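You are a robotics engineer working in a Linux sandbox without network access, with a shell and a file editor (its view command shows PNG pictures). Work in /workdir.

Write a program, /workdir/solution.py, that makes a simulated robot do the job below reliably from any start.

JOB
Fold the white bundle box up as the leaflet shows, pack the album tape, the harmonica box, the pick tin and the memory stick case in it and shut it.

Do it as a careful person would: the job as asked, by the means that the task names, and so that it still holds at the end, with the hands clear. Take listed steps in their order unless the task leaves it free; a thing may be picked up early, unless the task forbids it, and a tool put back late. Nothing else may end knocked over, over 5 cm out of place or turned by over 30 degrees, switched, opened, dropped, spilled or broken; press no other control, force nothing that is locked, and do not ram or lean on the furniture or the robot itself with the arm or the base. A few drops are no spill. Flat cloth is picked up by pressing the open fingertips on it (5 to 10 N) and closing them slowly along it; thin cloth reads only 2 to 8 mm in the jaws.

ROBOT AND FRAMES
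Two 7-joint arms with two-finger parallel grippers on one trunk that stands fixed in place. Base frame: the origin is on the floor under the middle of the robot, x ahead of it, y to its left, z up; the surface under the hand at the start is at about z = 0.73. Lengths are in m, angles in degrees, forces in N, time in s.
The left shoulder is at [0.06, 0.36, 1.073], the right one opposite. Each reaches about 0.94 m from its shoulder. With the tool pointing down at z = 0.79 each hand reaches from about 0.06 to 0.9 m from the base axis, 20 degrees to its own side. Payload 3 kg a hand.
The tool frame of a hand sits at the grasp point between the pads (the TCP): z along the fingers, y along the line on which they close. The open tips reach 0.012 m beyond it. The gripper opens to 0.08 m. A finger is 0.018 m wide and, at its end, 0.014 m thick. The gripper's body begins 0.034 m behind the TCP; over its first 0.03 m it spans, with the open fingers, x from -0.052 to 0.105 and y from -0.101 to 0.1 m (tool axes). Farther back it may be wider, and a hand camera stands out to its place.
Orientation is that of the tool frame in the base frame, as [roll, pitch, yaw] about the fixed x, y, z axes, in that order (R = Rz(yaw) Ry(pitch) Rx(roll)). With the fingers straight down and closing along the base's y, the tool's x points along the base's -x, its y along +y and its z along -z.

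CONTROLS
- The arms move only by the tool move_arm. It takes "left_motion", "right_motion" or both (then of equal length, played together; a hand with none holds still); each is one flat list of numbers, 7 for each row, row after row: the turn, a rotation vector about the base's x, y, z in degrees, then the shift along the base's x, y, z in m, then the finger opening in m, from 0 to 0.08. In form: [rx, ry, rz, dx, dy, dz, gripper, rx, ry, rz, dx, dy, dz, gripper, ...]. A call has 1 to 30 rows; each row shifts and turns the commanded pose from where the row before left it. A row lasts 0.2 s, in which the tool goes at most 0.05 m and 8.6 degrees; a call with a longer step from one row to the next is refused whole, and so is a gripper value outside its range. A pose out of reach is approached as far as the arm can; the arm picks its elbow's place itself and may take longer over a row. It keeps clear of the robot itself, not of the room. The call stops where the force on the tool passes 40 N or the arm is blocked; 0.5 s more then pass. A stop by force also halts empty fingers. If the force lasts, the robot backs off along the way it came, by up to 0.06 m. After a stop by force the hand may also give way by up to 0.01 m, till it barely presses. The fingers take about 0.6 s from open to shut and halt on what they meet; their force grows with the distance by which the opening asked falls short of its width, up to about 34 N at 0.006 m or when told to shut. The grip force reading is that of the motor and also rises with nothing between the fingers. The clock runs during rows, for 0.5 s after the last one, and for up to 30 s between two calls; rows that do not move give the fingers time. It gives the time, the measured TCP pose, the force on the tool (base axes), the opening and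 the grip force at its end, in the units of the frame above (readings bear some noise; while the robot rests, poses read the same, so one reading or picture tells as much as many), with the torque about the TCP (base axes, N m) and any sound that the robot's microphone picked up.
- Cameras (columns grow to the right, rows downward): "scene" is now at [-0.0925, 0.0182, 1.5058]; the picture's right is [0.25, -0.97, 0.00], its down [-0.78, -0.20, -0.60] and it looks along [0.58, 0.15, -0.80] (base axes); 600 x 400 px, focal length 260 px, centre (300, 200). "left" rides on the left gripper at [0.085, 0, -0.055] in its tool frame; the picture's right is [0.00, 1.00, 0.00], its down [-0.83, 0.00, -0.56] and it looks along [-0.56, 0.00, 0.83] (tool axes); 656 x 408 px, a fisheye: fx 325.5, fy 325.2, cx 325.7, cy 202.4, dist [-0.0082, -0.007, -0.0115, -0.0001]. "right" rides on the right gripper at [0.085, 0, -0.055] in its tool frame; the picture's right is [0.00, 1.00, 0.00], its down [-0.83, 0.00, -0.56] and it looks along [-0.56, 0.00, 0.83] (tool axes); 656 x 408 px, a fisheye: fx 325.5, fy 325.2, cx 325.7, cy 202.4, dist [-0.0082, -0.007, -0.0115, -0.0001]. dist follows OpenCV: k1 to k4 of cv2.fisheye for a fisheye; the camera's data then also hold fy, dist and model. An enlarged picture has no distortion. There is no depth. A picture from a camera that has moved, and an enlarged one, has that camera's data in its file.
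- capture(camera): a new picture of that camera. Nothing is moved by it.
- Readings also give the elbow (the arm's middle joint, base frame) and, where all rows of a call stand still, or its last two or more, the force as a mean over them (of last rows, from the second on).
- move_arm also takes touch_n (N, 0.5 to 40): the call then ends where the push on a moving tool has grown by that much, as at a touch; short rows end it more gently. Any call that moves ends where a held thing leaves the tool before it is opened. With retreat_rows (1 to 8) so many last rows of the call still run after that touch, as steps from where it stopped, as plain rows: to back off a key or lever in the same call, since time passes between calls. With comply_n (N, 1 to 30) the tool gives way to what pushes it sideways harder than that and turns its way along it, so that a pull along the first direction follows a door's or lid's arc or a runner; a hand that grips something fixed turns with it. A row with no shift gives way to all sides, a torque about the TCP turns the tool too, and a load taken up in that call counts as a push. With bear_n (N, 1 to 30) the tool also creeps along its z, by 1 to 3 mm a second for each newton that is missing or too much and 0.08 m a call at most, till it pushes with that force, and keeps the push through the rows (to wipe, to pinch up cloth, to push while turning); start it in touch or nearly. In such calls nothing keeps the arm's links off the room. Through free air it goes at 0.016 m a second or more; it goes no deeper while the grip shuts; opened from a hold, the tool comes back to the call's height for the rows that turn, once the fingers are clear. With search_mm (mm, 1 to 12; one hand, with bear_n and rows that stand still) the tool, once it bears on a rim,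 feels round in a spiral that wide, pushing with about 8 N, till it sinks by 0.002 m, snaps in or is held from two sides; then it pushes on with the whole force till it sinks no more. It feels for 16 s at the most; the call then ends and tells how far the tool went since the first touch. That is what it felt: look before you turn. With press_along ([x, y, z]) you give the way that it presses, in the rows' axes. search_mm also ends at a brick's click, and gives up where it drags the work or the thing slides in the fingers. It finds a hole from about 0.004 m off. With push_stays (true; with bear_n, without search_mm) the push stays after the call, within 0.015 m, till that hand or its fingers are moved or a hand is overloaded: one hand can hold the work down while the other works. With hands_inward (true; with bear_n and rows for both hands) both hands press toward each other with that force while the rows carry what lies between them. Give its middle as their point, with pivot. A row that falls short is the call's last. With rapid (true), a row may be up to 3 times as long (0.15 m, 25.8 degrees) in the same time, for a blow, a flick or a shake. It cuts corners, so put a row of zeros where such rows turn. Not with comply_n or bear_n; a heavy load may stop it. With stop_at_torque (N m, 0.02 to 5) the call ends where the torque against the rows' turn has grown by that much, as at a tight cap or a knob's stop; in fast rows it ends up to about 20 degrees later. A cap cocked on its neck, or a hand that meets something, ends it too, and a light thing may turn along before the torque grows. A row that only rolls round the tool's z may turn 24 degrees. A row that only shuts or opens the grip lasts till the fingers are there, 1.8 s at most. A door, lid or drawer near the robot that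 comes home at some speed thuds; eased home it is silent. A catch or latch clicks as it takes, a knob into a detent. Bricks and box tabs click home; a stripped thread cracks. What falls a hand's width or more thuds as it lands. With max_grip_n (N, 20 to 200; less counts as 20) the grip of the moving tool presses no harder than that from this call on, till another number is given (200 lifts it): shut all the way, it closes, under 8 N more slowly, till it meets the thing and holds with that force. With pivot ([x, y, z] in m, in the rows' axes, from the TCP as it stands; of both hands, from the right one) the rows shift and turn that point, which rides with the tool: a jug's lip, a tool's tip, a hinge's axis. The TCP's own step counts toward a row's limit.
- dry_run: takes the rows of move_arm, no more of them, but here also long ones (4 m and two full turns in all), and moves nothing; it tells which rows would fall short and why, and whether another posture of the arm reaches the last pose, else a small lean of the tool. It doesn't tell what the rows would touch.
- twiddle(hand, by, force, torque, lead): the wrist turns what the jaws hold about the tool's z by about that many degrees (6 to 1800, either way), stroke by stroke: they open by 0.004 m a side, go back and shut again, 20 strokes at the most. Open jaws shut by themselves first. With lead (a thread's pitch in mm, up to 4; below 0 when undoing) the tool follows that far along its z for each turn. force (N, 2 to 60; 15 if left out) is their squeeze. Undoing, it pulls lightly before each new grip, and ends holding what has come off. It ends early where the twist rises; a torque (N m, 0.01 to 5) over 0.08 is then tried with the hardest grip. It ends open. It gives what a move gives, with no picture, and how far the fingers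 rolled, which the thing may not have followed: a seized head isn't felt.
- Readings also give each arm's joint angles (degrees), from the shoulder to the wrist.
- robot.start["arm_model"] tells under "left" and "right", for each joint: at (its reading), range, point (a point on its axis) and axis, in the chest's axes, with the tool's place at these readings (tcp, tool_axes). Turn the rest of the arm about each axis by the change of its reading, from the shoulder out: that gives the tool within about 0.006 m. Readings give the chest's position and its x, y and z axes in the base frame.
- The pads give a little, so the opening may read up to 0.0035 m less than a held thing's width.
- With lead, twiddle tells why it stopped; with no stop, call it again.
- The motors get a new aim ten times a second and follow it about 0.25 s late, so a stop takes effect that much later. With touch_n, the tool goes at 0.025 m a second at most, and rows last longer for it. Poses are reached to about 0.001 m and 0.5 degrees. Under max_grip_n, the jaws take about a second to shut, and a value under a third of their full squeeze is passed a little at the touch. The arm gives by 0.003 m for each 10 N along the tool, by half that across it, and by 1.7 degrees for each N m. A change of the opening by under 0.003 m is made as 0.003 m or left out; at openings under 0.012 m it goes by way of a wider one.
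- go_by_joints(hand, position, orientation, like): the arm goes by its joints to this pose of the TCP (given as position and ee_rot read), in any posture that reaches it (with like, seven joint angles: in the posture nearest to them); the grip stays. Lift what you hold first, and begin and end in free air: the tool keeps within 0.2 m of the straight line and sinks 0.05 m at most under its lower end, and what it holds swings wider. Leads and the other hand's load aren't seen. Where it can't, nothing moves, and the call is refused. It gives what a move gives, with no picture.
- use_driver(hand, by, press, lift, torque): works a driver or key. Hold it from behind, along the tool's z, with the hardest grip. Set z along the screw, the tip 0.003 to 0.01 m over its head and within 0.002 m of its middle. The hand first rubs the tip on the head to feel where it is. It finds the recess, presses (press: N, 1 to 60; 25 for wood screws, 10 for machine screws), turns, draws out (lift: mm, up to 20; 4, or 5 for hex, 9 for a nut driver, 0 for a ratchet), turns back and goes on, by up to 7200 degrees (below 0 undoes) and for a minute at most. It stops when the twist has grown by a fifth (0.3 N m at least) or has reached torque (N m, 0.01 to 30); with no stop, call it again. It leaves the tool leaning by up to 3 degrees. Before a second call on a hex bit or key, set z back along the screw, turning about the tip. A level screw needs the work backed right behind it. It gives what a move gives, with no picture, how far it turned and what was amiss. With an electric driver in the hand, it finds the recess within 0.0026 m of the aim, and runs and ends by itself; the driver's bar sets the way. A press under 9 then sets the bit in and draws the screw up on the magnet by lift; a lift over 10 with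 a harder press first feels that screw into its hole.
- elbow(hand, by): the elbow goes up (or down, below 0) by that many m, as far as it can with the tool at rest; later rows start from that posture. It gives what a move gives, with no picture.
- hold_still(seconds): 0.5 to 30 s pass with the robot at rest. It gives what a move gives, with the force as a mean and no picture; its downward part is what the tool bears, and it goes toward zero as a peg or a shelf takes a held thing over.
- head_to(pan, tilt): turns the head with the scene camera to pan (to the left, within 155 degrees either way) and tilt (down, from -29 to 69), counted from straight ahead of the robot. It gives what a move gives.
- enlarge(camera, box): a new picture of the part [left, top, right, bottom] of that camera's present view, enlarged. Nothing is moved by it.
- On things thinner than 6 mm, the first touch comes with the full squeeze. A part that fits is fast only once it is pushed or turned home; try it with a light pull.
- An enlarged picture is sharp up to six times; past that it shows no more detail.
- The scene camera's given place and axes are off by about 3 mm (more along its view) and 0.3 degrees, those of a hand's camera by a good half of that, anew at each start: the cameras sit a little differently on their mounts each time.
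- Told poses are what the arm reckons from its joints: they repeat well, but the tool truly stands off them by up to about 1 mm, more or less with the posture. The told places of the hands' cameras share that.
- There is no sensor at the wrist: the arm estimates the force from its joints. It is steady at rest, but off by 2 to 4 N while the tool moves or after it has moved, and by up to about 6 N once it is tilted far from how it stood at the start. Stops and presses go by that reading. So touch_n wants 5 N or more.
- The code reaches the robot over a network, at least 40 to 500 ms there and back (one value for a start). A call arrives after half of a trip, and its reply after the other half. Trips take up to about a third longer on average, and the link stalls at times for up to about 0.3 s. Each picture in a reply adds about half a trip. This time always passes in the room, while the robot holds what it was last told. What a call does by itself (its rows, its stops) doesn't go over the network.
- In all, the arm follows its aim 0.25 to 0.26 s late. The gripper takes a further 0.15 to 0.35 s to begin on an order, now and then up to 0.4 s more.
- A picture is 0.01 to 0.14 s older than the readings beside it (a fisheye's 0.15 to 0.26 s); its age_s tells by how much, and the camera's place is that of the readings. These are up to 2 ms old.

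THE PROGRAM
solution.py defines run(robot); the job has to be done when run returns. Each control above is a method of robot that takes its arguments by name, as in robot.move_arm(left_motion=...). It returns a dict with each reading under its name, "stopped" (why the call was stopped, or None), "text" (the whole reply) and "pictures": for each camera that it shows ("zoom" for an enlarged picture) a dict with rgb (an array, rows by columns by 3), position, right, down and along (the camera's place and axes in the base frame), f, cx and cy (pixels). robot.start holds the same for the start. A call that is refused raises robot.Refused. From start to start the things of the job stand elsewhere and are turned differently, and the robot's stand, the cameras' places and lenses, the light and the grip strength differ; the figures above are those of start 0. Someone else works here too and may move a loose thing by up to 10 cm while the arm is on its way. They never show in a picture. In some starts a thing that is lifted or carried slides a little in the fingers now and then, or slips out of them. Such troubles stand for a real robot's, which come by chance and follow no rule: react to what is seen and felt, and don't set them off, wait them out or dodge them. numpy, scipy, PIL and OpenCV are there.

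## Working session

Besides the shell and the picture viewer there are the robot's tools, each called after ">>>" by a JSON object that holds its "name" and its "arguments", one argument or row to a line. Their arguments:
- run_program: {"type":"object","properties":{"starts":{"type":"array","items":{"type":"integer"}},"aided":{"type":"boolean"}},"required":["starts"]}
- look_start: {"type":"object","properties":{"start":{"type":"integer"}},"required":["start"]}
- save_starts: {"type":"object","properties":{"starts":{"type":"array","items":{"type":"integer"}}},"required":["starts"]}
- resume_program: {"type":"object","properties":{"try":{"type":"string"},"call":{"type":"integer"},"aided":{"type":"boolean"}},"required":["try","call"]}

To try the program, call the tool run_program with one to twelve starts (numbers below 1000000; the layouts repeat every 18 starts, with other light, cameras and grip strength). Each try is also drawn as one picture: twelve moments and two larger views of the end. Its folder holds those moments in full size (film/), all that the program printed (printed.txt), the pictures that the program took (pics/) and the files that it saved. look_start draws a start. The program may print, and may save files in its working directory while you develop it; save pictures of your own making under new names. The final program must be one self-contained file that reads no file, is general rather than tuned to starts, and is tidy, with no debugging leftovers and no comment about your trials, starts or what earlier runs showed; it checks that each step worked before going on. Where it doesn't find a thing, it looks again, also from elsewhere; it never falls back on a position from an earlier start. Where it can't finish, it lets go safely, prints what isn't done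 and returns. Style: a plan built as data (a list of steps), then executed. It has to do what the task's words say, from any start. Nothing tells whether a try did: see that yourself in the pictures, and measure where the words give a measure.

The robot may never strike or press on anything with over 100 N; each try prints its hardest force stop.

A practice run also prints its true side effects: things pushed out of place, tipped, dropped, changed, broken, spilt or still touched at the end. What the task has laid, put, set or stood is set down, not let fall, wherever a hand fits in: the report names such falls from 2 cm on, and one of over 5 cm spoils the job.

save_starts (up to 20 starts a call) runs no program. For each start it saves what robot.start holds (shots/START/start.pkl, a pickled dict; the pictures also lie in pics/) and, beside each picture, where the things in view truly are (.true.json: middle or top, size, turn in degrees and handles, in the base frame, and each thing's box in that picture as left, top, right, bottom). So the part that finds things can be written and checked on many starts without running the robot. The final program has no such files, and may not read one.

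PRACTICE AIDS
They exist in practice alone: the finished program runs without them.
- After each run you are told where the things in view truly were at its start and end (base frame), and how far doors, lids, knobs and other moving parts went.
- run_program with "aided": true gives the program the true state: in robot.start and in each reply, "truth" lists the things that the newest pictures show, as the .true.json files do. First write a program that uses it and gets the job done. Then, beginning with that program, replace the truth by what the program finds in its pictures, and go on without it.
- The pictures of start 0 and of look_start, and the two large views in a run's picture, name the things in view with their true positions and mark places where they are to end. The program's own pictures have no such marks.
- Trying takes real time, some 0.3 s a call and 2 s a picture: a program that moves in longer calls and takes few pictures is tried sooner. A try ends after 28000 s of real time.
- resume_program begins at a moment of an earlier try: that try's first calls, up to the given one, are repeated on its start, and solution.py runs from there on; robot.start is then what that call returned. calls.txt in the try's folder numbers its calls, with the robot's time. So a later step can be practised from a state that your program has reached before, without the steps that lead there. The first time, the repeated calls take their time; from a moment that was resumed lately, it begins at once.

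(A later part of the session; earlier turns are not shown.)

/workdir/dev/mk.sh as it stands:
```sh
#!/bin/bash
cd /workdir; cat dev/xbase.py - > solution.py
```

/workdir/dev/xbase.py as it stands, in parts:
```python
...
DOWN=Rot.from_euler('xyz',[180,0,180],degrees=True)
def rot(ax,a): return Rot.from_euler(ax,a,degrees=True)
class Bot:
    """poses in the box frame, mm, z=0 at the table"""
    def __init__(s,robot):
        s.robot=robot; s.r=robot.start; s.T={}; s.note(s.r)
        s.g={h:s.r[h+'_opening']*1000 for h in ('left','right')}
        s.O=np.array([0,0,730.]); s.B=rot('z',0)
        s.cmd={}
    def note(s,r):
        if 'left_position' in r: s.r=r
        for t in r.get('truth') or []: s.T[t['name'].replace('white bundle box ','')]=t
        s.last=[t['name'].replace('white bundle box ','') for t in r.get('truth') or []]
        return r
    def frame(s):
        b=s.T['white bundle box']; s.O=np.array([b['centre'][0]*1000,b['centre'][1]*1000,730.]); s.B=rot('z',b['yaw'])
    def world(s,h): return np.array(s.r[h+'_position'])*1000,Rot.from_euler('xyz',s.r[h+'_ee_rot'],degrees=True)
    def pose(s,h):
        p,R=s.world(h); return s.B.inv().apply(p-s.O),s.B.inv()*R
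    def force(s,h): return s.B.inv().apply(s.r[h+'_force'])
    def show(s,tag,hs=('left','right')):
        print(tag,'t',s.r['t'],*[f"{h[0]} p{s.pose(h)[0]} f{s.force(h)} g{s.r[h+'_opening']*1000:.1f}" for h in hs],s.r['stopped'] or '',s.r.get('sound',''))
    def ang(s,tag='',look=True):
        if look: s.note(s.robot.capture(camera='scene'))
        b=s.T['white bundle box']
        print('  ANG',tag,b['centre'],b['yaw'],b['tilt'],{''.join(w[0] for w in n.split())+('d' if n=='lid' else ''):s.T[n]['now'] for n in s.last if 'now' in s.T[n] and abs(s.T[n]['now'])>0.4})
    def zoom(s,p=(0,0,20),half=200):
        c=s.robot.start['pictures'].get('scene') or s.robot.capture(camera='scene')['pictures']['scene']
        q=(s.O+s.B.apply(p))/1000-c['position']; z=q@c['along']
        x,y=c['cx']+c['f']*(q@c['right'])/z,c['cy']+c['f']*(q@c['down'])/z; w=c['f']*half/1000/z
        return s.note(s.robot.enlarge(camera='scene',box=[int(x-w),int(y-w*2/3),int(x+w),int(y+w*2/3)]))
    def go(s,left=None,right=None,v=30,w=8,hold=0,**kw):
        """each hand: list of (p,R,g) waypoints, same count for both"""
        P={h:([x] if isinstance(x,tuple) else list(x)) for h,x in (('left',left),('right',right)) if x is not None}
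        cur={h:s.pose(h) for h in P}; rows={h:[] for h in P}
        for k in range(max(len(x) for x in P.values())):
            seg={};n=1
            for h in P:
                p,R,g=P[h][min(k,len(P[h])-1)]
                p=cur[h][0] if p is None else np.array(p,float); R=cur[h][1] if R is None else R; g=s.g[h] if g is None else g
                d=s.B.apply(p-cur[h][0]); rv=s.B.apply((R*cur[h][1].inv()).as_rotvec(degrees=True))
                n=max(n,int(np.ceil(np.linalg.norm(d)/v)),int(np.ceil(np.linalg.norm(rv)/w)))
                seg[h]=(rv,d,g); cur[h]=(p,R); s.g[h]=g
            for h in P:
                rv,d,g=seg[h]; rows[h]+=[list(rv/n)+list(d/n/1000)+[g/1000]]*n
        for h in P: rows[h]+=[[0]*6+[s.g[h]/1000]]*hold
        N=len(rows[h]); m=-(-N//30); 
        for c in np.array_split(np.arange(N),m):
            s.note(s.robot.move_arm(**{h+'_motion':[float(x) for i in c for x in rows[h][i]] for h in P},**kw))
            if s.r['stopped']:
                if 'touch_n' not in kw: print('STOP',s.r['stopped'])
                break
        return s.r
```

>>> {"name": "run_program", "arguments": {
  "starts": [0],
  "aided": true
}}

```text
start 0: the program ran to its end; ended at 45 s after 26 calls; force stops 0; side effects: none; picture: runs/004_start0/film.png
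truly, at the start (base frame, m): white bundle box middle [0.558, 0.235, 0.731], turned 19.0 degrees; album tape middle [0.609, -0.096, 0.773], turned -91.0 degrees; white bundle box inside top [0.558, 0.236, 0.733], turned 19.0 degrees; harmonica box middle [0.519, -0.094, 0.751], turned -91.0 degrees; pick tin middle [0.435, -0.041, 0.748], turned -91.0 degrees; memory stick case middle [0.433, -0.136, 0.747], turned -91.0 degrees; bundle goods board middle [0.514, -0.093, 0.742], turned -91.0 degrees; white bundle box back wall middle [0.522, 0.341, 0.731], turned to -0.0 degrees (shut 90.0, open 0.0); white bundle box right back ear middle [0.647, 0.383, 0.731], turned to 0.0 degrees (shut 90.0, open 0.0); white bundle box right side middle [0.683, 0.278, 0.731], turned to 0.0 degrees (shut 90.0, open 0.0); white bundle box lid middle [0.487, 0.442, 0.731], turned to 0.0 degrees (shut 90.0, open 0.0); white bundle box left back ear middle [0.397, 0.298, 0.731], turned to 0.0 degrees (shut 90.0, open 0.0); white bundle box right lid wing middle [0.602, 0.485, 0.731], turned to 0.0 degrees (shut 90.0, open 0.0); white bundle box left side middle [0.433, 0.192, 0.731], turned to 0.0 degrees (shut 90.0, open 0.0); white bundle box front wall middle [0.595, 0.128, 0.731], turned to -0.0 degrees (shut 90.0, open 0.0); white bundle box left lid wing middle [0.371, 0.406, 0.731], turned to 0.0 degrees (shut 90.0, open 0.0)
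truly, at the end (base frame, m): white bundle box middle [0.558, 0.235, 0.731], turned 19.0 degrees; album tape middle [0.609, -0.096, 0.773], turned -91.0 degrees; white bundle box inside top [0.558, 0.236, 0.733], turned 19.0 degrees; harmonica box middle [0.519, -0.094, 0.751], turned -91.0 degrees; pick tin middle [0.435, -0.041, 0.748], turned -91.0 degrees; memory stick case middle [0.433, -0.136, 0.747], turned -91.0 degrees; white bundle box right lid wing middle [0.602, 0.485, 0.731], turned to 0.0 degrees (shut 90.0, open 0.0); white bundle box lid flap middle [0.454, 0.539, 0.731], turned to 0.0 degrees (shut 90.0, open 0.0); white bundle box right back ear middle [0.647, 0.383, 0.731], turned to 0.0 degrees (shut 90.0, open 0.0); white bundle box lid middle [0.487, 0.442, 0.731], turned to 0.0 degrees (shut 90.0, open 0.0); white bundle box back wall middle [0.522, 0.341, 0.731], turned to -0.0 degrees (shut 90.0, open 0.0); white bundle box right side middle [0.683, 0.278, 0.731], turned to 0.0 degrees (shut 90.0, open 0.0); white bundle box left lid wing middle [0.371, 0.406, 0.731], turned to 0.0 degrees (shut 90.0, open 0.0); white bundle box left back ear middle [0.397, 0.298, 0.731], turned to 0.0 degrees (shut 90.0, open 0.0); bundle goods board middle [0.514, -0.093, 0.742], turned -91.0 degrees; box leaflet middle [0.872, 0.237, 0.863], turned -86.0 degrees
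truly, parts that move: white bundle box back wall turns from 90 (shut) to 0 (open) degrees: -0 at the start, -0 to -0 on the way, -0 at the end; white bundle box right back ear turns from 90 (shut) to 0 (open) degrees: 0 at the start, 0 to 0 on the way, 0 at the end; white bundle box right side turns from 90 (shut) to 0 (open) degrees: 0 at the start, 0 to 0 on the way, 0 at the end; white bundle box lid turns from 90 (shut) to 0 (open) degrees: 0 at the start, 0 to 0 on the way, 0 at the end; white bundle box left back ear turns from 90 (shut) to 0 (open) degrees: 0 at the start, 0 to 0 on the way, 0 at the end; white bundle box right lid wing turns from 90 (shut) to 0 (open) degrees: 0 at the start, 0 to 0 on the way, 0 at the end; white bundle box left side turns from 90 (shut) to 0 (open) degrees: 0 at the start, 0 to 0 on the way, 0 at the end; white bundle box front wall turns from 90 (shut) to 0 (open) degrees: -0 at the start, -0 to -0 on the way, -0 at the end
.0  
step t 32.3 l p[640.3 600.   13.7] f[ 1.2 -0.3  0.1] g0.0  
step t 33.6 l p[640.2 599.9  12.6] f[ 0.9 -0.3  2.4] g0.0  
step t 35.0 l p[640.2 599.9  12.5] f[ 0.  -0.5  4.9] g0.0  
step t 36.3 l p[640.2 600.   12.5] f[-0.8 -0.8  7. ] g0.0  
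step t 37.6 l p[640.2 600.   12.5] f[-2.6 -1.4 11.2] g0.0  
zero t 39.0 l p[640.2 600.   12.5] f[-2.6 -1.4 11.3] g0.0  
other t 40.3 l p[640.2 600.   12.5] f[-2.4 -1.5 11.3] g0.0  
t: 40.3
left_position: [0.6402, 0.6, 0.7425]
left_ee_rot: [179.8, 0.0, 180.0]
left_force: [-2.4, -1.5, 11.3]
left_mean force: [-2.56, -1.47, 11.24]
left_moment: [-0.11, 0.33, 0.11]
left_opening: 0.0
left_finger_force: 26.3
left_joint angles: [-13.6, 44.6, -8.7, 106.2, 11.9, 30.0, -30.0]
left_elbow: [0.3289, 0.4381, 1.2408]
right_position: [0.3793, -0.2606, 1.06]
right_ee_rot: [179.9, -0.4, -179.9]
right_force: [1.0, -0.5, -0.8]
right_mean force: [0.98, -0.4, -0.86]
right_moment: [0.01, 0.15, -0.3]
right_opening: 0.0
right_finger_force: 26.6
right_joint angles: [2.9, -39.2, 13.5, 155.6, 9.7, 63.5, 8.9]
right_elbow: [-0.0779, -0.348, 1.369]
right joints allow a turn about the tool's z of: [160.0, -280.0]
chest position: [-0.0004, -0.0001, 1.0731]
chest axes: [[1.0, 0.0, 0.0003], [0.0, 1.0, 0.0002], [-0.0003, -0.0002, 1.0]]
head pan, tilt: [-10.0, 35.1]
up t 41.6 l p[640.  600.4  35. ] f[ 1.8 -0.4 -0.9] g0.0  
touch t 44.4 l p[639.7 600.6  12.5] f[0.8 0.1 0.1] g0.0 stopped in row 10 (left hand): the force on the tool changed by as much as was asked; the commanded pose now lies on the row's line, as far along as the tool got 
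t: 44.4
left_position: [0.6397, 0.6006, 0.7425]
left_ee_rot: [-179.7, -0.1, -179.9]
left_force: [0.8, 0.1, 0.1]
left_moment: [0.01, 0.12, 0.03]
left_opening: 0.0
left_finger_force: 25.8
left_joint angles: [-14.1, 44.5, -8.2, 106.2, 11.9, 30.4, -30.3]
left_elbow: [0.3279, 0.44, 1.2411]
right_position: [0.3796, -0.2603, 1.06]
right_ee_rot: [179.9, -0.4, -179.9]
right_force: [-0.2, 0.2, -0.6]
right_moment: [0.05, -0.04, -0.24]
right_opening: 0.0
right_finger_force: 26.1
right_joint angles: [2.9, -39.1, 13.5, 155.6, 9.7, 63.5, 8.9]
right_elbow: [-0.0779, -0.348, 1.369]
left joints allow a turn about the tool's z of: [220.0, -170.0]
chest position: [-0.0001, 0.0001, 1.0731]
chest axes: [[1.0, 0.0, 0.0], [0.0, 1.0, 0.0], [0.0, 0.0, 1.0]]
head pan, tilt: [-10.0, 35.1]
stopped in row 10 (left hand): the force on the tool changed by as much as was asked; the commanded pose now lies on the row's line, as far along as the tool got
```

```bash
cd /workdir; head -12 runs/004_start0/printed.txt; cat > dev/sheet.py <<'E'
import sys,glob
from PIL import Image,ImageDraw
# usage: sheet.py run cols [pattern] [scale] [first] [last]
run=sorted(glob.glob(f'/workdir/runs/*{sys.argv[1]}_*'))[-1] if sys.argv[1]!='last' else sorted(glob.glob('/workdir/runs/*'))[-1]
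cols=int(sys.argv[2]); pat=sys.argv[3] if len(sys.argv)>3 else 'zoom'; sc=float(sys.argv[4]) if len(sys.argv)>4 else 1
fs=[f for f in sorted(glob.glob(run+'/pics/*.png')) if any(p in f.split('/')[-1] for p in pat.split(',')) and '/000_' not in f]
if len(sys.argv)>5: fs=fs[int(sys.argv[5]):int(sys.argv[6]) if len(sys.argv)>6 else None]
w,h=int(600*sc),int(400*sc)
W=Image.new('RGB',(w*cols,h*(-(-len(fs)//cols))))
for i,f in enumerate(fs):
    im=Image.open(f).convert('RGB').resize((w,h),Image.LANCZOS); ImageDraw.Draw(im).text((3,3),f.split('/')[-1][:-4],fill=(255,255,0)); W.paste(im,((i%cols)*w,(i//cols)*h))
W.save('/tmp/a.png'); print(run,len(fs))
E
python3 dev/sheet.py last 3
```

```text
SNAP [0.3797, -0.0601, 1.2099] [-179.7, -30.3, 179.7] 0.08
SNAP [0.3792, -0.0603, 1.2106] [149.9, 0.3, -89.8] 0.0
SNAP [0.3804, -0.0602, 1.2093] [174.2, 29.7, -11.5] 0.0
above t 26.9 l p[640.  600.3  19.2] f[ 1.2 -0.1 -0.9] g0.0  
step t 28.2 l p[640.1 600.1  18.2] f[ 1.  -0.1 -0.3] g0.0  
step t 29.6 l p[640.2 600.1  16.5] f[ 1.1  0.  -0.2] g0.0  
step t 30.9 l p[640.1 600.2  15.2] f[ 1.1 -0.2 -0.1] g0.0  
step t 32.3 l p[640.3 600.   13.7] f[ 1.2 -0.3  0.1] g0.0  
step t 33.6 l p[640.2 599.9  12.6] f[ 0.9 -0.3  2.4] g0.0  
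step t 35.0 l p[640.2 599.9  12.5] f[ 0.  -0.5  4.9] g0.0  
step t 36.3 l p[640.2 600.   12.5] f[-0.8 -0.8  7. ] g0.0  
step t 37.6 l p[640.2 600.   12.5] f[-2.6 -1.4 11.2] g0.0  
/workdir/runs/004_start0 3
```

View /tmp/a.png

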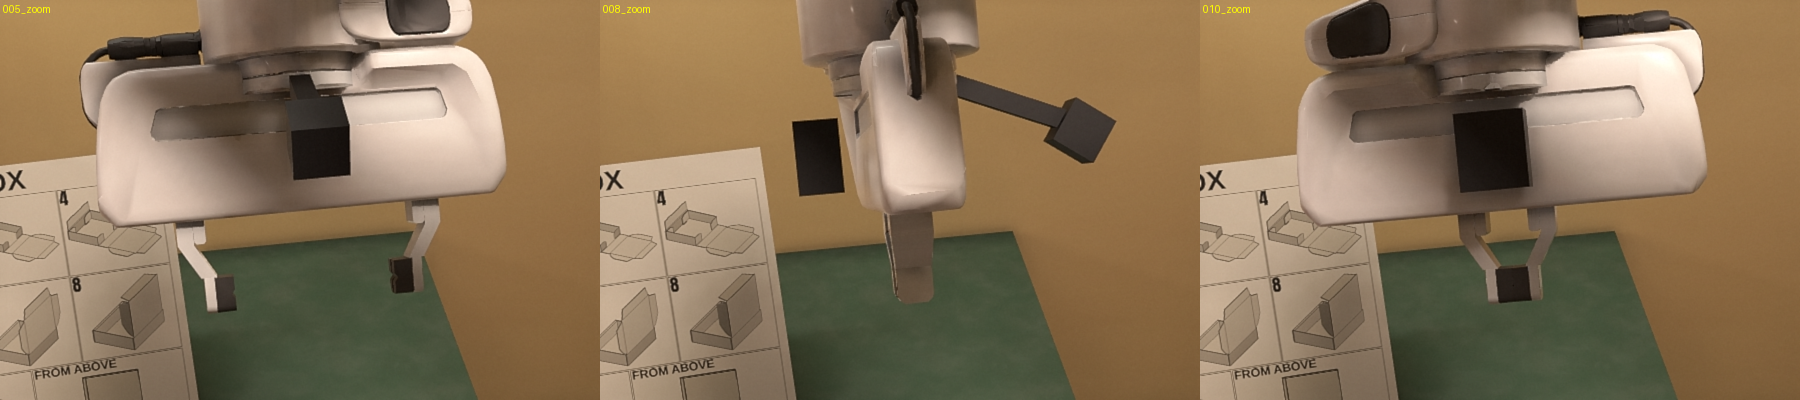

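```bash
cd /workdir; python3 - <<'E'
s=open('dev/xbase.py').read()
s=s.replace("        s.cmd={}\n","        s.cmd={h:s.world(h) for h in s.g}\n")
s=s.replace("cur={h:s.pose(h) for h in P}","cur={h:s.aim(h) for h in P}")
s=s.replace("    def force(s,h)","    def aim(s,h):\n        p,R=s.cmd[h]; return s.B.inv().apply(p-s.O),s.B.inv()*R\n    def sync(s,*hs):\n        for h in hs: s.cmd[h]=s.world(h)\n    def force(s,h)")
s=s.replace("                break\n        return s.r","                s.sync(*P); return s.r\n        for h in P:\n            s.cmd[h]=(s.O+s.B.apply(cur[h][0]),s.B*cur[h][1])\n            e=np.linalg.norm(s.cmd[h][0]-s.world(h)[0])\n            if e>9: print('SHORT',h,round(e,1),s.r['text'].split('head pan')[1][20:]); s.sync(h)\n        return s.r")
open('dev/xbase.py','w').write(s)
E
dev/mk.sh <<'E'
def run(robot):
    b=Bot(robot); b.frame()
    L=rot('z',180)*DOWN
    L=rot('x',-15)*rot('z',90)*DOWN
    L=DOWN
    b.go(left=((60,40,120),L,0),right=((-175,-60,120),DOWN,0))
    b.go(left=[((60,40,25),L,0)],right=[((-175,-60,25),DOWN,0)])
    b.go(left=[((60,40,10.5),L,0)],right=[((-175,-60,12.8),DOWN,0)],v=5,hold=2); b.show('down')
    b.go(right=[((-165,-60,12.8),DOWN,0)],v=3,hold=2); b.show('edge')
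    def at(a,r):  # finger's lower inner corner on radius r
        a=np.radians(a); return ((-106.5-r*np.cos(a)-9,-60,12.8+r*np.sin(a)),DOWN,0)
    for a in (10,20):
        b.go(right=[at(a-5,49.5),at(a,49.5)],v=3,hold=2); b.show(a); b.zoom((-100,0,20),150); b.ang(a,False)
    b.go(right=[at(20,44),at(30,42),at(45,40)],v=4,hold=2); b.show(45); b.zoom((-100,0,20),150); b.ang(45,False)
    b.go(right=[at(a,40) for a in (60,75,90)],v=5,hold=2); b.show(90); b.zoom((-100,0,20),150); b.ang(90,False)
    b.go(right=[at(a,40) for a in (70,50,30,10)],v=8,hold=2); b.show('back'); b.zoom((-100,0,20),150); b.ang('back',False)
    robot.hold_still(seconds=10); b.ang('wait')
    b.go(right=[at(a,40) for a in (30,50,70,90,105,120)],v=8,hold=2); b.show(120); b.zoom((-100,0,20),150); b.ang(120,False)
    b.go(right=[at(a,40) for a in (90,70,50,30,10)],v=8,hold=2); b.show('back'); b.zoom((-100,0,20),150); b.ang('back',False)
    robot.hold_still(seconds=10); b.ang('wait')
E
```

```text
(no output)
```

>>> {"name": "run_program", "arguments": {
  "starts": [0],
  "aided": true
}}

```text
start 0: the program ran to its end; ended at 48 s after 22 calls; force stops 0; side effects: bundle is still touched; picture: runs/005_start0/film.png
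truly, at the start (base frame, m): white bundle box middle [0.558, 0.235, 0.731], turned 19.0 degrees; album tape middle [0.609, -0.096, 0.773], turned -91.0 degrees; white bundle box inside top [0.558, 0.236, 0.733], turned 19.0 degrees; harmonica box middle [0.519, -0.094, 0.751], turned -91.0 degrees; pick tin middle [0.435, -0.041, 0.748], turned -91.0 degrees; memory stick case middle [0.433, -0.136, 0.747], turned -91.0 degrees; bundle goods board middle [0.514, -0.093, 0.742], turned -91.0 degrees; white bundle box back wall middle [0.522, 0.341, 0.731], turned to -0.0 degrees (shut 90.0, open 0.0); white bundle box right back ear middle [0.647, 0.383, 0.731], turned to 0.0 degrees (shut 90.0, open 0.0); white bundle box right side middle [0.683, 0.278, 0.731], turned to 0.0 degrees (shut 90.0, open 0.0); white bundle box lid middle [0.487, 0.442, 0.731], turned to 0.0 degrees (shut 90.0, open 0.0); white bundle box left back ear middle [0.397, 0.298, 0.731], turned to 0.0 degrees (shut 90.0, open 0.0); white bundle box right lid wing middle [0.602, 0.485, 0.731], turned to 0.0 degrees (shut 90.0, open 0.0); white bundle box left side middle [0.433, 0.192, 0.731], turned to 0.0 degrees (shut 90.0, open 0.0); white bundle box front wall middle [0.595, 0.128, 0.731], turned to -0.0 degrees (shut 90.0, open 0.0); white bundle box left lid wing middle [0.371, 0.406, 0.731], turned to 0.0 degrees (shut 90.0, open 0.0)
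truly, at the end (base frame, m): white bundle box middle [0.56, 0.234, 0.731], turned 19.0 degrees; album tape middle [0.609, -0.096, 0.773], turned -91.0 degrees; white bundle box inside top [0.559, 0.236, 0.733], turned 19.0 degrees; harmonica box middle [0.519, -0.094, 0.751], turned -91.0 degrees; pick tin middle [0.435, -0.041, 0.748], turned -91.0 degrees; memory stick case middle [0.433, -0.136, 0.747], turned -91.0 degrees; white bundle box left front ear middle [0.472, 0.085, 0.732], turned to -0.0 degrees (shut 90.0, open 0.0); white bundle box left side middle [0.435, 0.191, 0.732], turned to 1.3 degrees (shut 90.0, open 0.0); white bundle box right side middle [0.685, 0.278, 0.732], turned to 0.1 degrees (shut 90.0, open 0.0); white bundle box back wall middle [0.523, 0.341, 0.731], turned to 0.0 degrees (shut 90.0, open 0.0); white bundle box right back ear middle [0.648, 0.383, 0.732], turned to 0.1 degrees (shut 90.0, open 0.0); white bundle box front wall middle [0.597, 0.128, 0.732], turned to -0.0 degrees (shut 90.0, open 0.0); white bundle box wall top middle [0.606, 0.101, 0.732], turned to -0.0 degrees (shut 90.0, open 0.0); white bundle box right front ear middle [0.722, 0.171, 0.732], turned to -0.0 degrees (shut 90.0, open 0.0); white bundle box inner wall middle [0.615, 0.074, 0.732], turned to -0.0 degrees (shut 90.0, open 0.0); white bundle box left back ear middle [0.399, 0.297, 0.732], turned to 0.0 degrees (shut 90.0, open 0.0)
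truly, parts that move: white bundle box back wall turns from 90 (shut) to 0 (open) degrees: -0 at the start, -0 to -0 on the way, 0 at the end; white bundle box right back ear turns from 90 (shut) to 0 (open) degrees: 0 at the start, 0 to 0.1 on the way, 0.1 at the end; white bundle box right side turns from 90 (shut) to 0 (open) degrees: 0 at the start, 0 to 0.1 on the way, 0.1 at the end; white bundle box lid turns from 90 (shut) to 0 (open) degrees: 0 at the start, 0 to 0 on the way, -0 at the end; white bundle box left back ear turns from 90 (shut) to 0 (open) degrees: 0 at the start, 0 to 0 on the way, 0 at the end; white bundle box right lid wing turns from 90 (shut) to 0 (open) degrees: 0 at the start, 0 to 0 on the way, 0 at the end; white bundle box left side turns from 90 (shut) to 0 (open) degrees: 0 at the start, 0 to 1.4 on the way, 1.3 at the end; white bundle box front wall turns from 90 (shut) to 0 (open) degrees: -0 at the start, -0 to -0 on the way, -0 at the end
down t 6.2 l p[60.1 39.7 15.4] f[-3.4  1.8 11.7] g0.0 r p[-175.1  -60.3   12.7] f[-0.3 -2.1  0. ] g0.0  
edge t 8.2 l p[60.8 39.2 15.5] f[-1.7  1.2 10.7] g0.0 r p[-165.1  -60.5   12.6] f[-1.8 -1.4  0.1] g0.0  
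10 t 10.1 l p[61.  39.1 15.5] f[-0.8  0.7 10.4] g0.0 r p[-163.6  -60.5   21.4] f[ 0.6 -1.9 -0.5] g0.0  
  ANG 10 [0.56, 0.235, 0.731] 19.0 0 {'ls': 1.4}
20 t 12.4 l p[61.  39.1 15.5] f[-0.9  0.6 10.3] g0.0 r p[-161.3  -60.7   29.5] f[ 0.8 -1.7 -1.1] g0.0  
  ANG 20 [0.56, 0.235, 0.731] 19.0 0 {'ls': 1.4}
45 t 15.3 l p[61.  39.1 15.5] f[-0.8  0.7 10.4] g0.0 r p[-143.3  -60.3   40.6] f[ 0.6 -2.   0.7] g0.0  
  ANG 45 [0.56, 0.235, 0.731] 19.0 0 {'ls': 1.4}
90 t 18.1 l p[61.  39.1 15.5] f[-0.8  0.9 10.4] g0.0 r p[-124.1  -60.2   51.1] f[ 1.1 -0.6 -0.9] g0.0  
  ANG 90 [0.56, 0.235, 0.731] 19.0 0 {'ls': 1.4}
back t 21.2 l p[61.1 39.  15.5] f[-0.8  0.8 10.5] g0.0 r p[-163.2  -60.3   18.1] f[-0.2 -2.1 -0.2] g0.0  
  ANG back [0.56, 0.235, 0.731] 19.0 0 {'ls': 1.4}
  ANG wait [0.56, 0.234, 0.731] 19.0 0 {'ls': 1.3}
SHORT right 29.3 
120 t 35.2 l p[61.1 39.  15.5] f[-0.5  0.7 10.1] g0.0 r p[-124.5  -60.5   51.5] f[ 0.4 -1.6 -0.9] g0.0  
  ANG 120 [0.56, 0.234, 0.731] 19.0 0 {'ls': 1.3}
SHORT right 44.2 
back t 36.5 l p[61.1 39.  15.5] f[-0.6  0.7 10.3] g0.0 r p[-124.4  -60.5   51.7] f[ 0.4 -1.6 -0.9] g0.0  
  ANG back [0.56, 0.234, 0.731] 19.0 0 {'ls': 1.3}
  ANG wait [0.56, 0.234, 0.731] 19.0 0 {'ls': 1.3}
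```

```bash
cd /workdir; cat $(ls -d runs/* | tail -1)/printed.txt; python3 dev/sheet.py last 4 zoom 0.75
```

```text
down t 6.2 l p[60.1 39.7 15.4] f[-3.4  1.8 11.7] g0.0 r p[-175.1  -60.3   12.7] f[-0.3 -2.1  0. ] g0.0  
edge t 8.2 l p[60.8 39.2 15.5] f[-1.7  1.2 10.7] g0.0 r p[-165.1  -60.5   12.6] f[-1.8 -1.4  0.1] g0.0  
10 t 10.1 l p[61.  39.1 15.5] f[-0.8  0.7 10.4] g0.0 r p[-163.6  -60.5   21.4] f[ 0.6 -1.9 -0.5] g0.0  
  ANG 10 [0.56, 0.235, 0.731] 19.0 0 {'ls': 1.4}
20 t 12.4 l p[61.  39.1 15.5] f[-0.9  0.6 10.3] g0.0 r p[-161.3  -60.7   29.5] f[ 0.8 -1.7 -1.1] g0.0  
  ANG 20 [0.56, 0.235, 0.731] 19.0 0 {'ls': 1.4}
45 t 15.3 l p[61.  39.1 15.5] f[-0.8  0.7 10.4] g0.0 r p[-143.3  -60.3   40.6] f[ 0.6 -2.   0.7] g0.0  
  ANG 45 [0.56, 0.235, 0.731] 19.0 0 {'ls': 1.4}
90 t 18.1 l p[61.  39.1 15.5] f[-0.8  0.9 10.4] g0.0 r p[-124.1  -60.2   51.1] f[ 1.1 -0.6 -0.9] g0.0  
  ANG 90 [0.56, 0.235, 0.731] 19.0 0 {'ls': 1.4}
back t 21.2 l p[61.1 39.  15.5] f[-0.8  0.8 10.5] g0.0 r p[-163.2  -60.3   18.1] f[-0.2 -2.1 -0.2] g0.0  
  ANG back [0.56, 0.235, 0.731] 19.0 0 {'ls': 1.4}
  ANG wait [0.56, 0.234, 0.731] 19.0 0 {'ls': 1.3}
SHORT right 29.3 
120 t 35.2 l p[61.1 39.  15.5] f[-0.5  0.7 10.1] g0.0 r p[-124.5  -60.5   51.5] f[ 0.4 -1.6 -0.9] g0.0  
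  ANG 120 [0.56, 0.234, 0.731] 19.0 0 {'ls': 1.3}
SHORT right 44.2 
back t 36.5 l p[61.1 39.  15.5] f[-0.6  0.7 10.3] g0.0 r p[-124.4  -60.5   51.7] f[ 0.4 -1.6 -0.9] g0.0  
  ANG back [0.56, 0.234, 0.731] 19.0 0 {'ls': 1.3}
  ANG wait [0.56, 0.234, 0.731] 19.0 0 {'ls': 1.3}
/workdir/runs/005_start0 7
```

View /tmp/a.png

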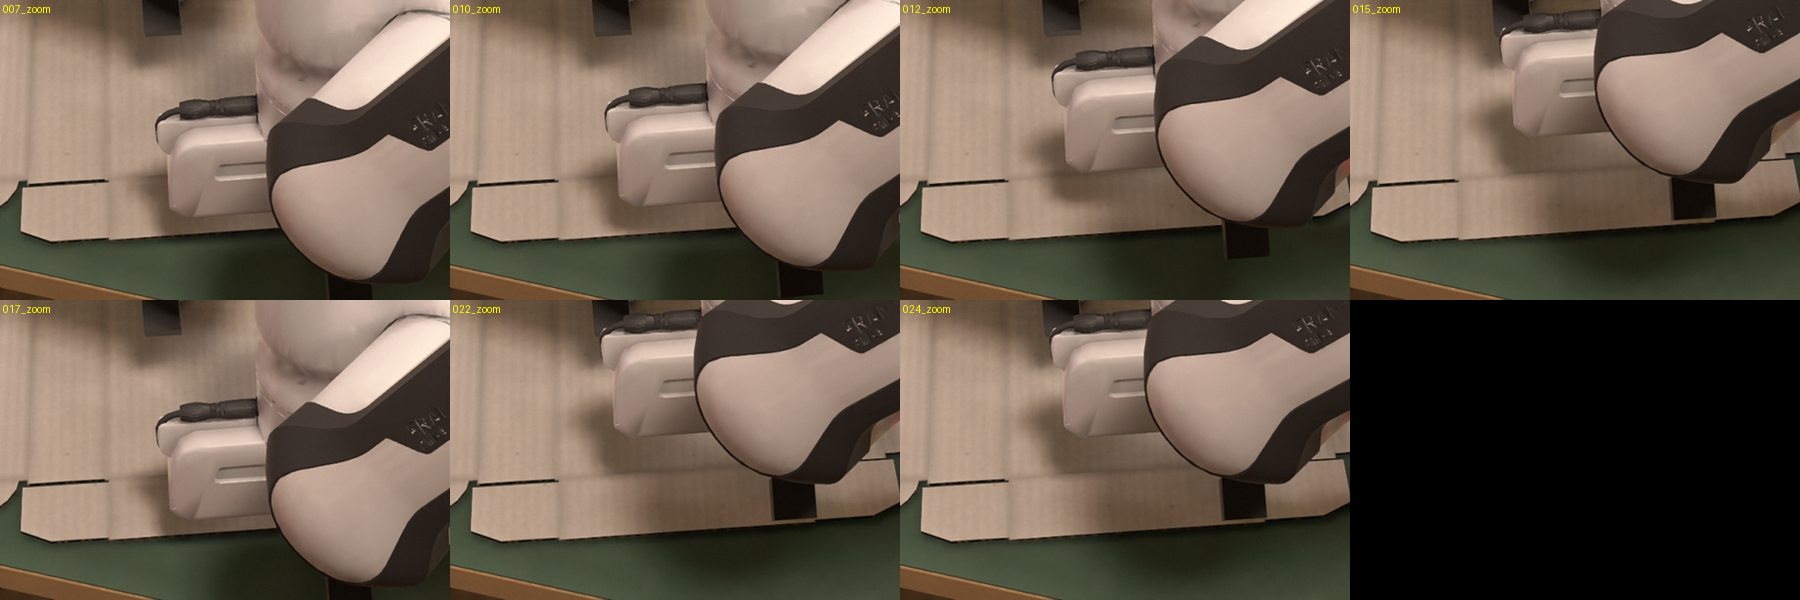

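```bash
cd /workdir; python3 - <<'E'
s=open('dev/xbase.py').read()
s=s.replace("    def go(s,","    def cap(s,h):\n        return s.note(s.robot.capture(camera=h))\n    def go(s,")
s=s.replace("s.r['text'].split('head pan')[1][20:]","s.r['text'].split('head pan')[1][20:250]")
open('dev/xbase.py','w').write(s)
E
dev/mk.sh <<'E'
def run(robot):
    b=Bot(robot); b.frame()
    L=rot('z',-180)*DOWN
    b.go(left=[((60,100,220),rot('z',-90)*DOWN,0),((60,40,120),L,0)],right=((-175,-60,120),DOWN,0))
    b.go(left=[((60,40,25),L,0)],right=[((-175,-60,25),DOWN,0)])
    b.go(left=[((60,40,7),L,0)],right=[((-175,-60,12.6),DOWN,0)],v=5,hold=2); b.show('down')
    for u in (-167,-165,-164,-163,-162):
        b.go(right=[((u,-60,12.6),DOWN,0)],v=3,hold=2); b.show('edge')
    def at(a,r):  # finger's lower inner corner on radius r
        a=np.radians(a); return ((-106.5-r*np.cos(a)-9,-60,12.6+r*np.sin(a)),DOWN,0)
    for a in (3,6,10,15,20):
        b.go(right=[at(a,46.5)],v=3,hold=2); b.show(a); b.cap('left'); b.ang(a,False)
    b.go(right=[at(20,42),at(30,40),at(45,40)],v=4,hold=2); b.show(45); b.cap('left'); b.ang(45,False)
    b.go(right=[at(a,40) for a in (60,75,90)],v=5,hold=2); b.show(90); b.cap('left'); b.ang(90,False)
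    b.go(right=[at(a,40) for a in (70,50,30,10)],v=8,hold=2); b.show('back'); b.cap('left'); b.ang('back',False)
    robot.hold_still(seconds=10); b.ang('wait')
    b.go(right=[at(a,40) for a in (30,50,70,90,105,120)],v=8,hold=2); b.show(120); b.cap('left'); b.ang(120,False)
    b.go(right=[at(a,40) for a in (90,70,50,30,10)],v=8,hold=2); b.show('back'); b.cap('left'); b.ang('back',False)
    robot.hold_still(seconds=10); b.ang('wait')
E
```

```text
(no output)
```

>>> {"name": "run_program", "arguments": {
  "starts": [0],
  "aided": true
}}

```text
start 0: the program ran to its end; ended at 63 s after 32 calls; force stops 0; side effects: bundle is still touched; picture: runs/006_start0/film.png
truly, at the start (base frame, m): white bundle box middle [0.558, 0.235, 0.731], turned 19.0 degrees; album tape middle [0.609, -0.096, 0.773], turned -91.0 degrees; white bundle box inside top [0.558, 0.236, 0.733], turned 19.0 degrees; harmonica box middle [0.519, -0.094, 0.751], turned -91.0 degrees; pick tin middle [0.435, -0.041, 0.748], turned -91.0 degrees; memory stick case middle [0.433, -0.136, 0.747], turned -91.0 degrees; bundle goods board middle [0.514, -0.093, 0.742], turned -91.0 degrees; white bundle box back wall middle [0.522, 0.341, 0.731], turned to -0.0 degrees (shut 90.0, open 0.0); white bundle box right back ear middle [0.647, 0.383, 0.731], turned to 0.0 degrees (shut 90.0, open 0.0); white bundle box right side middle [0.683, 0.278, 0.731], turned to 0.0 degrees (shut 90.0, open 0.0); white bundle box lid middle [0.487, 0.442, 0.731], turned to 0.0 degrees (shut 90.0, open 0.0); white bundle box left back ear middle [0.397, 0.298, 0.731], turned to 0.0 degrees (shut 90.0, open 0.0); white bundle box right lid wing middle [0.602, 0.485, 0.731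], turned to 0.0 degrees (shut 90.0, open 0.0); white bundle box left side middle [0.433, 0.192, 0.731], turned to 0.0 degrees (shut 90.0, open 0.0); white bundle box front wall middle [0.595, 0.128, 0.731], turned to -0.0 degrees (shut 90.0, open 0.0); white bundle box left lid wing middle [0.371, 0.406, 0.731], turned to 0.0 degrees (shut 90.0, open 0.0)
truly, at the end (base frame, m): white bundle box middle [0.56, 0.235, 0.731], turned 19.0 degrees; album tape middle [0.609, -0.096, 0.773], turned -91.0 degrees; white bundle box inside top [0.56, 0.236, 0.733], turned 19.0 degrees; harmonica box middle [0.519, -0.094, 0.751], turned -91.0 degrees; pick tin middle [0.435, -0.041, 0.748], turned -91.0 degrees; memory stick case middle [0.433, -0.136, 0.747], turned -91.0 degrees; white bundle box left front ear middle [0.472, 0.085, 0.732], turned to -0.0 degrees (shut 90.0, open 0.0); white bundle box left side middle [0.436, 0.191, 0.732], turned to 1.1 degrees (shut 90.0, open 0.0); white bundle box right side middle [0.685, 0.278, 0.732], turned to 0.1 degrees (shut 90.0, open 0.0); white bundle box back wall middle [0.524, 0.341, 0.731], turned to 0.1 degrees (shut 90.0, open 0.0); white bundle box right back ear middle [0.649, 0.383, 0.732], turned to 0.1 degrees (shut 90.0, open 0.0); white bundle box front wall middle [0.597, 0.128, 0.732], turned to -0.0 degrees (shut 90.0, open 0.0); white bundle box right front ear middle [0.722, 0.171, 0.732], turned to -0.0 degrees (shut 90.0, open 0.0); white bundle box left back ear middle [0.399, 0.297, 0.732], turned to 0.0 degrees (shut 90.0, open 0.0); white bundle box wall top middle [0.607, 0.101, 0.732], turned to -0.0 degrees (shut 90.0, open 0.0); white bundle box lid middle [0.489, 0.442, 0.732], turned to -0.0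 degrees (shut 90.0, open 0.0)
truly, parts that move: white bundle box back wall turns from 90 (shut) to 0 (open) degrees: -0 at the start, -0 to 0.1 on the way, 0.1 at the end; white bundle box right back ear turns from 90 (shut) to 0 (open) degrees: 0 at the start, 0 to 0.1 on the way, 0.1 at the end; white bundle box right side turns from 90 (shut) to 0 (open) degrees: 0 at the start, 0 to 0.1 on the way, 0.1 at the end; white bundle box lid turns from 90 (shut) to 0 (open) degrees: 0 at the start, -0.1 to 0 on the way, -0 at the end; white bundle box left back ear turns from 90 (shut) to 0 (open) degrees: 0 at the start, 0 to 0 on the way, 0 at the end; white bundle box right lid wing turns from 90 (shut) to 0 (open) degrees: 0 at the start, 0 to 0 on the way, 0 at the end; white bundle box left side turns from 90 (shut) to 0 (open) degrees: 0 at the start, 0 to 3.7 on the way, 1.1 at the end; white bundle box front wall turns from 90 (shut) to 0 (open) degrees: -0 at the start, -0 to -0 on the way, -0 at the end
down t 8.7 l p[59.9 40.5 15.3] f[-3.6  4.6 18.3] g0.0 r p[-175.1  -60.1   12.3] f[-0.3 -2.   0.9] g0.0  
edge t 10.5 l p[60.  40.5 15.3] f[-3.4  4.8 18.4] g0.0 r p[-166.7  -60.1   12.6] f[ 0.6 -0.8  0. ] g0.0  
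edge t 11.8 l p[60.1 40.4 15.3] f[-3.1  4.5 18.1] g0.0 r p[-166.1  -60.    12.7] f[-1.9 -0.9  0.8] g0.0  
edge t 13.2 l p[60.3 40.4 15.3] f[-2.3  4.3 17.6] g0.0 r p[-165.7  -60.2   12.7] f[-3.1 -1.6  1. ] g0.0  
edge t 14.5 l p[60.9 40.2 15.4] f[-1.   3.8 17.1] g0.0 r p[-164.9  -60.5   12.6] f[-5.  -2.3  2.1] g0.0  
edge t 15.8 l p[61.1 40.2 15.4] f[-0.2  4.  16.7] g0.0 r p[-164.5  -60.4   12.5] f[-6.4 -3.8  2.8] g0.0  
3 t 17.2 l p[61.3 40.2 15.4] f[ 0.   3.8 16.7] g0.0 r p[-164.5  -60.6   13. ] f[-5.  -3.6 -0.3] g0.0  
  ANG 3 [0.56, 0.235, 0.731] 19.0 0 {'ls': 0.8}
6 t 18.9 l p[61.4 40.2 15.4] f[ 0.4  3.6 16.7] g0.0 r p[-164.1  -60.6   15.9] f[-5.1 -3.3 -1.1] g0.0  
  ANG 6 [0.56, 0.235, 0.731] 19.0 0 {'ls': 3.7}
10 t 20.8 l p[61.8 40.1 15.2] f[ 0.5  3.5 16.8] g0.0 r p[-161.5  -59.9   20.3] f[-0.6 -2.1 -0.1] g0.0  
  ANG 10 [0.56, 0.235, 0.731] 19.0 0 {'ls': 1.1}
15 t 22.7 l p[61.8 40.1 15.2] f[ 0.6  3.5 16.7] g0.0 r p[-160.9  -60.3   24. ] f[ 0.3 -2.3 -0.2] g0.0  
  ANG 15 [0.56, 0.235, 0.731] 19.0 0 {'ls': 1.1}
20 t 24.6 l p[61.8 40.1 15.2] f[ 0.5  3.5 16.8] g0.0 r p[-159.4  -60.2   28.4] f[-0.7 -1.9 -0.1] g0.0  
  ANG 20 [0.56, 0.235, 0.731] 19.0 0 {'ls': 1.1}
45 t 27.5 l p[61.8 40.1 15.2] f[ 0.6  3.5 16.8] g0.0 r p[-143.6  -60.3   40.3] f[-0.3 -1.9 -1. ] g0.0  
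  ANG 45 [0.56, 0.235, 0.731] 19.0 0 {'ls': 1.1}
90 t 30.9 l p[61.8 40.  15.2] f[ 0.5  3.4 16.7] g0.0 r p[-115.6  -60.    52. ] f[ 0.1 -2.6 -0.2] g0.0  
  ANG 90 [0.56, 0.235, 0.731] 19.0 0 {'ls': 1.1}
back t 34.0 l p[61.8 40.  15.2] f[ 0.5  3.4 16.8] g0.0 r p[-155.1  -60.7   19.6] f[-0.2 -1.2 -0.9] g0.0  
  ANG back [0.56, 0.235, 0.731] 19.0 0 {'ls': 1.1}
  ANG wait [0.56, 0.235, 0.731] 19.0 0 {'ls': 1.1}
SHORT right 13.3 
120 t 48.4 l p[61.7 39.9 15.2] f[ 0.7  3.5 16.6] g0.0 r p[-108.4  -60.4   50.6] f[ 0.9 -1.8  0. ] g0.0  
  ANG 120 [0.56, 0.235, 0.731] 19.0 0 {'ls': 1.1}
back t 51.7 l p[61.7 39.9 15.2] f[ 0.5  3.3 16.6] g0.0 r p[-154.4  -59.9   20.1] f[ 0.  -2.8 -0.9] g0.0  
  ANG back [0.56, 0.235, 0.731] 19.0 0 {'ls': 1.1}
  ANG wait [0.56, 0.235, 0.731] 19.0 0 {'ls': 1.1}
```

```bash
cd /workdir; python3 dev/sheet.py last 4 left 0.75
```

```text
/workdir/runs/006_start0 10
```

View /tmp/a.png

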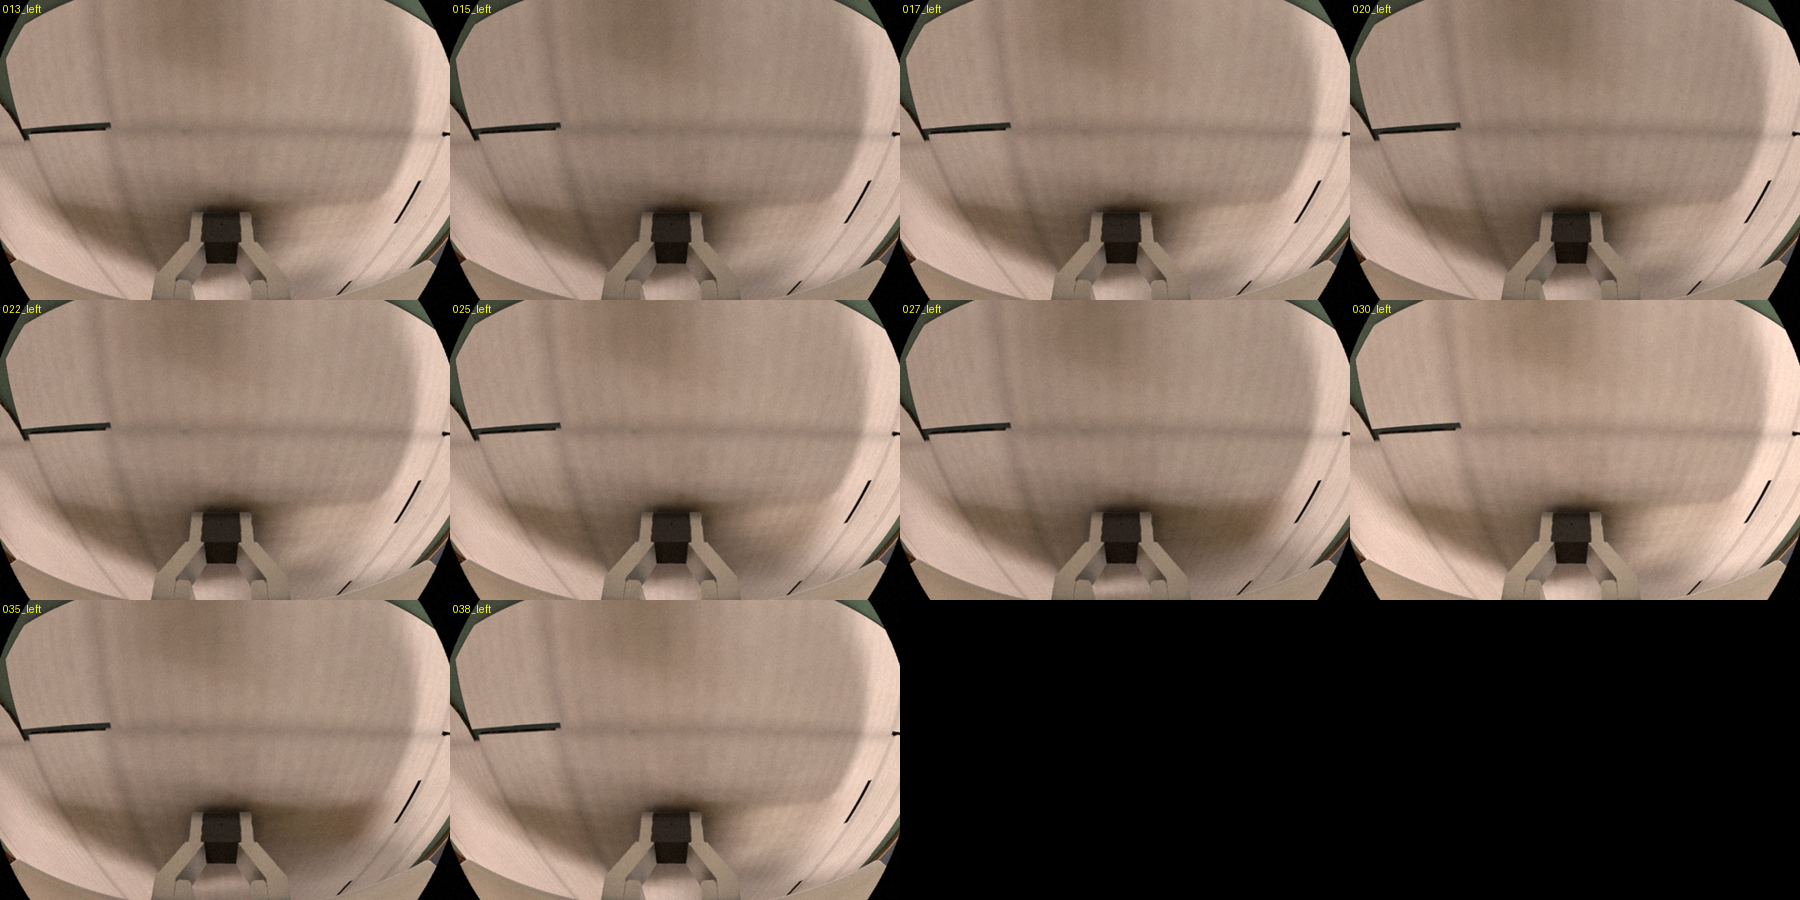

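```bash
cd /workdir; dev/mk.sh <<'E'
def run(robot):
    b=Bot(robot); b.frame()
    L=rot('z',-180)*DOWN
    R0=rot('z',-90)*DOWN   # camera toward +v
    R0=rot('z',90)*DOWN    # camera toward -v, tool y = -u
    b.go(left=[((60,100,220),rot('z',-90)*DOWN,0),((70,70,120),rot('z',-90)*DOWN,0)],right=((-175,-60,120),R0,0))
    L=rot('z',-90)*DOWN
    b.go(left=[((70,70,25),L,0)],right=[((-185,-60,25),R0,0)])
    b.go(left=[((70,70,7),L,0)],v=5,hold=2); b.show('down')
    def trial(name,R,g,off,press):
        # off: tool point (mm) that is to lift the edge
        def at(a,r,z=0):
            a=np.radians(a); return (np.array([-106.5-r*np.cos(a),-60,z+r*np.sin(a)])-R.apply(off),R,g)
        b.go(right=[at(0,60,30),at(0,60,press)],v=10,hold=2); b.show(name,['right'])
        b.go(right=[at(0,53,press),at(0,46,press)],v=3,hold=2); b.show('edge',['right'])
        for a in (5,10,15,20,30):
            b.go(right=[at(a,46)],v=3,hold=2); b.show(a,['right']); b.cap('right'); b.ang(a,False)
        b.go(right=[at(30,70),at(10,70,10)],v=8,hold=2); b.cap('right'); b.ang('free',False)
    trial('outer',R0,0,(0,-14,12),0.2)
    trial('pad',rot('y',-3)*R0,80,(0,40,12),1)
E
```

```text
(no output)
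```

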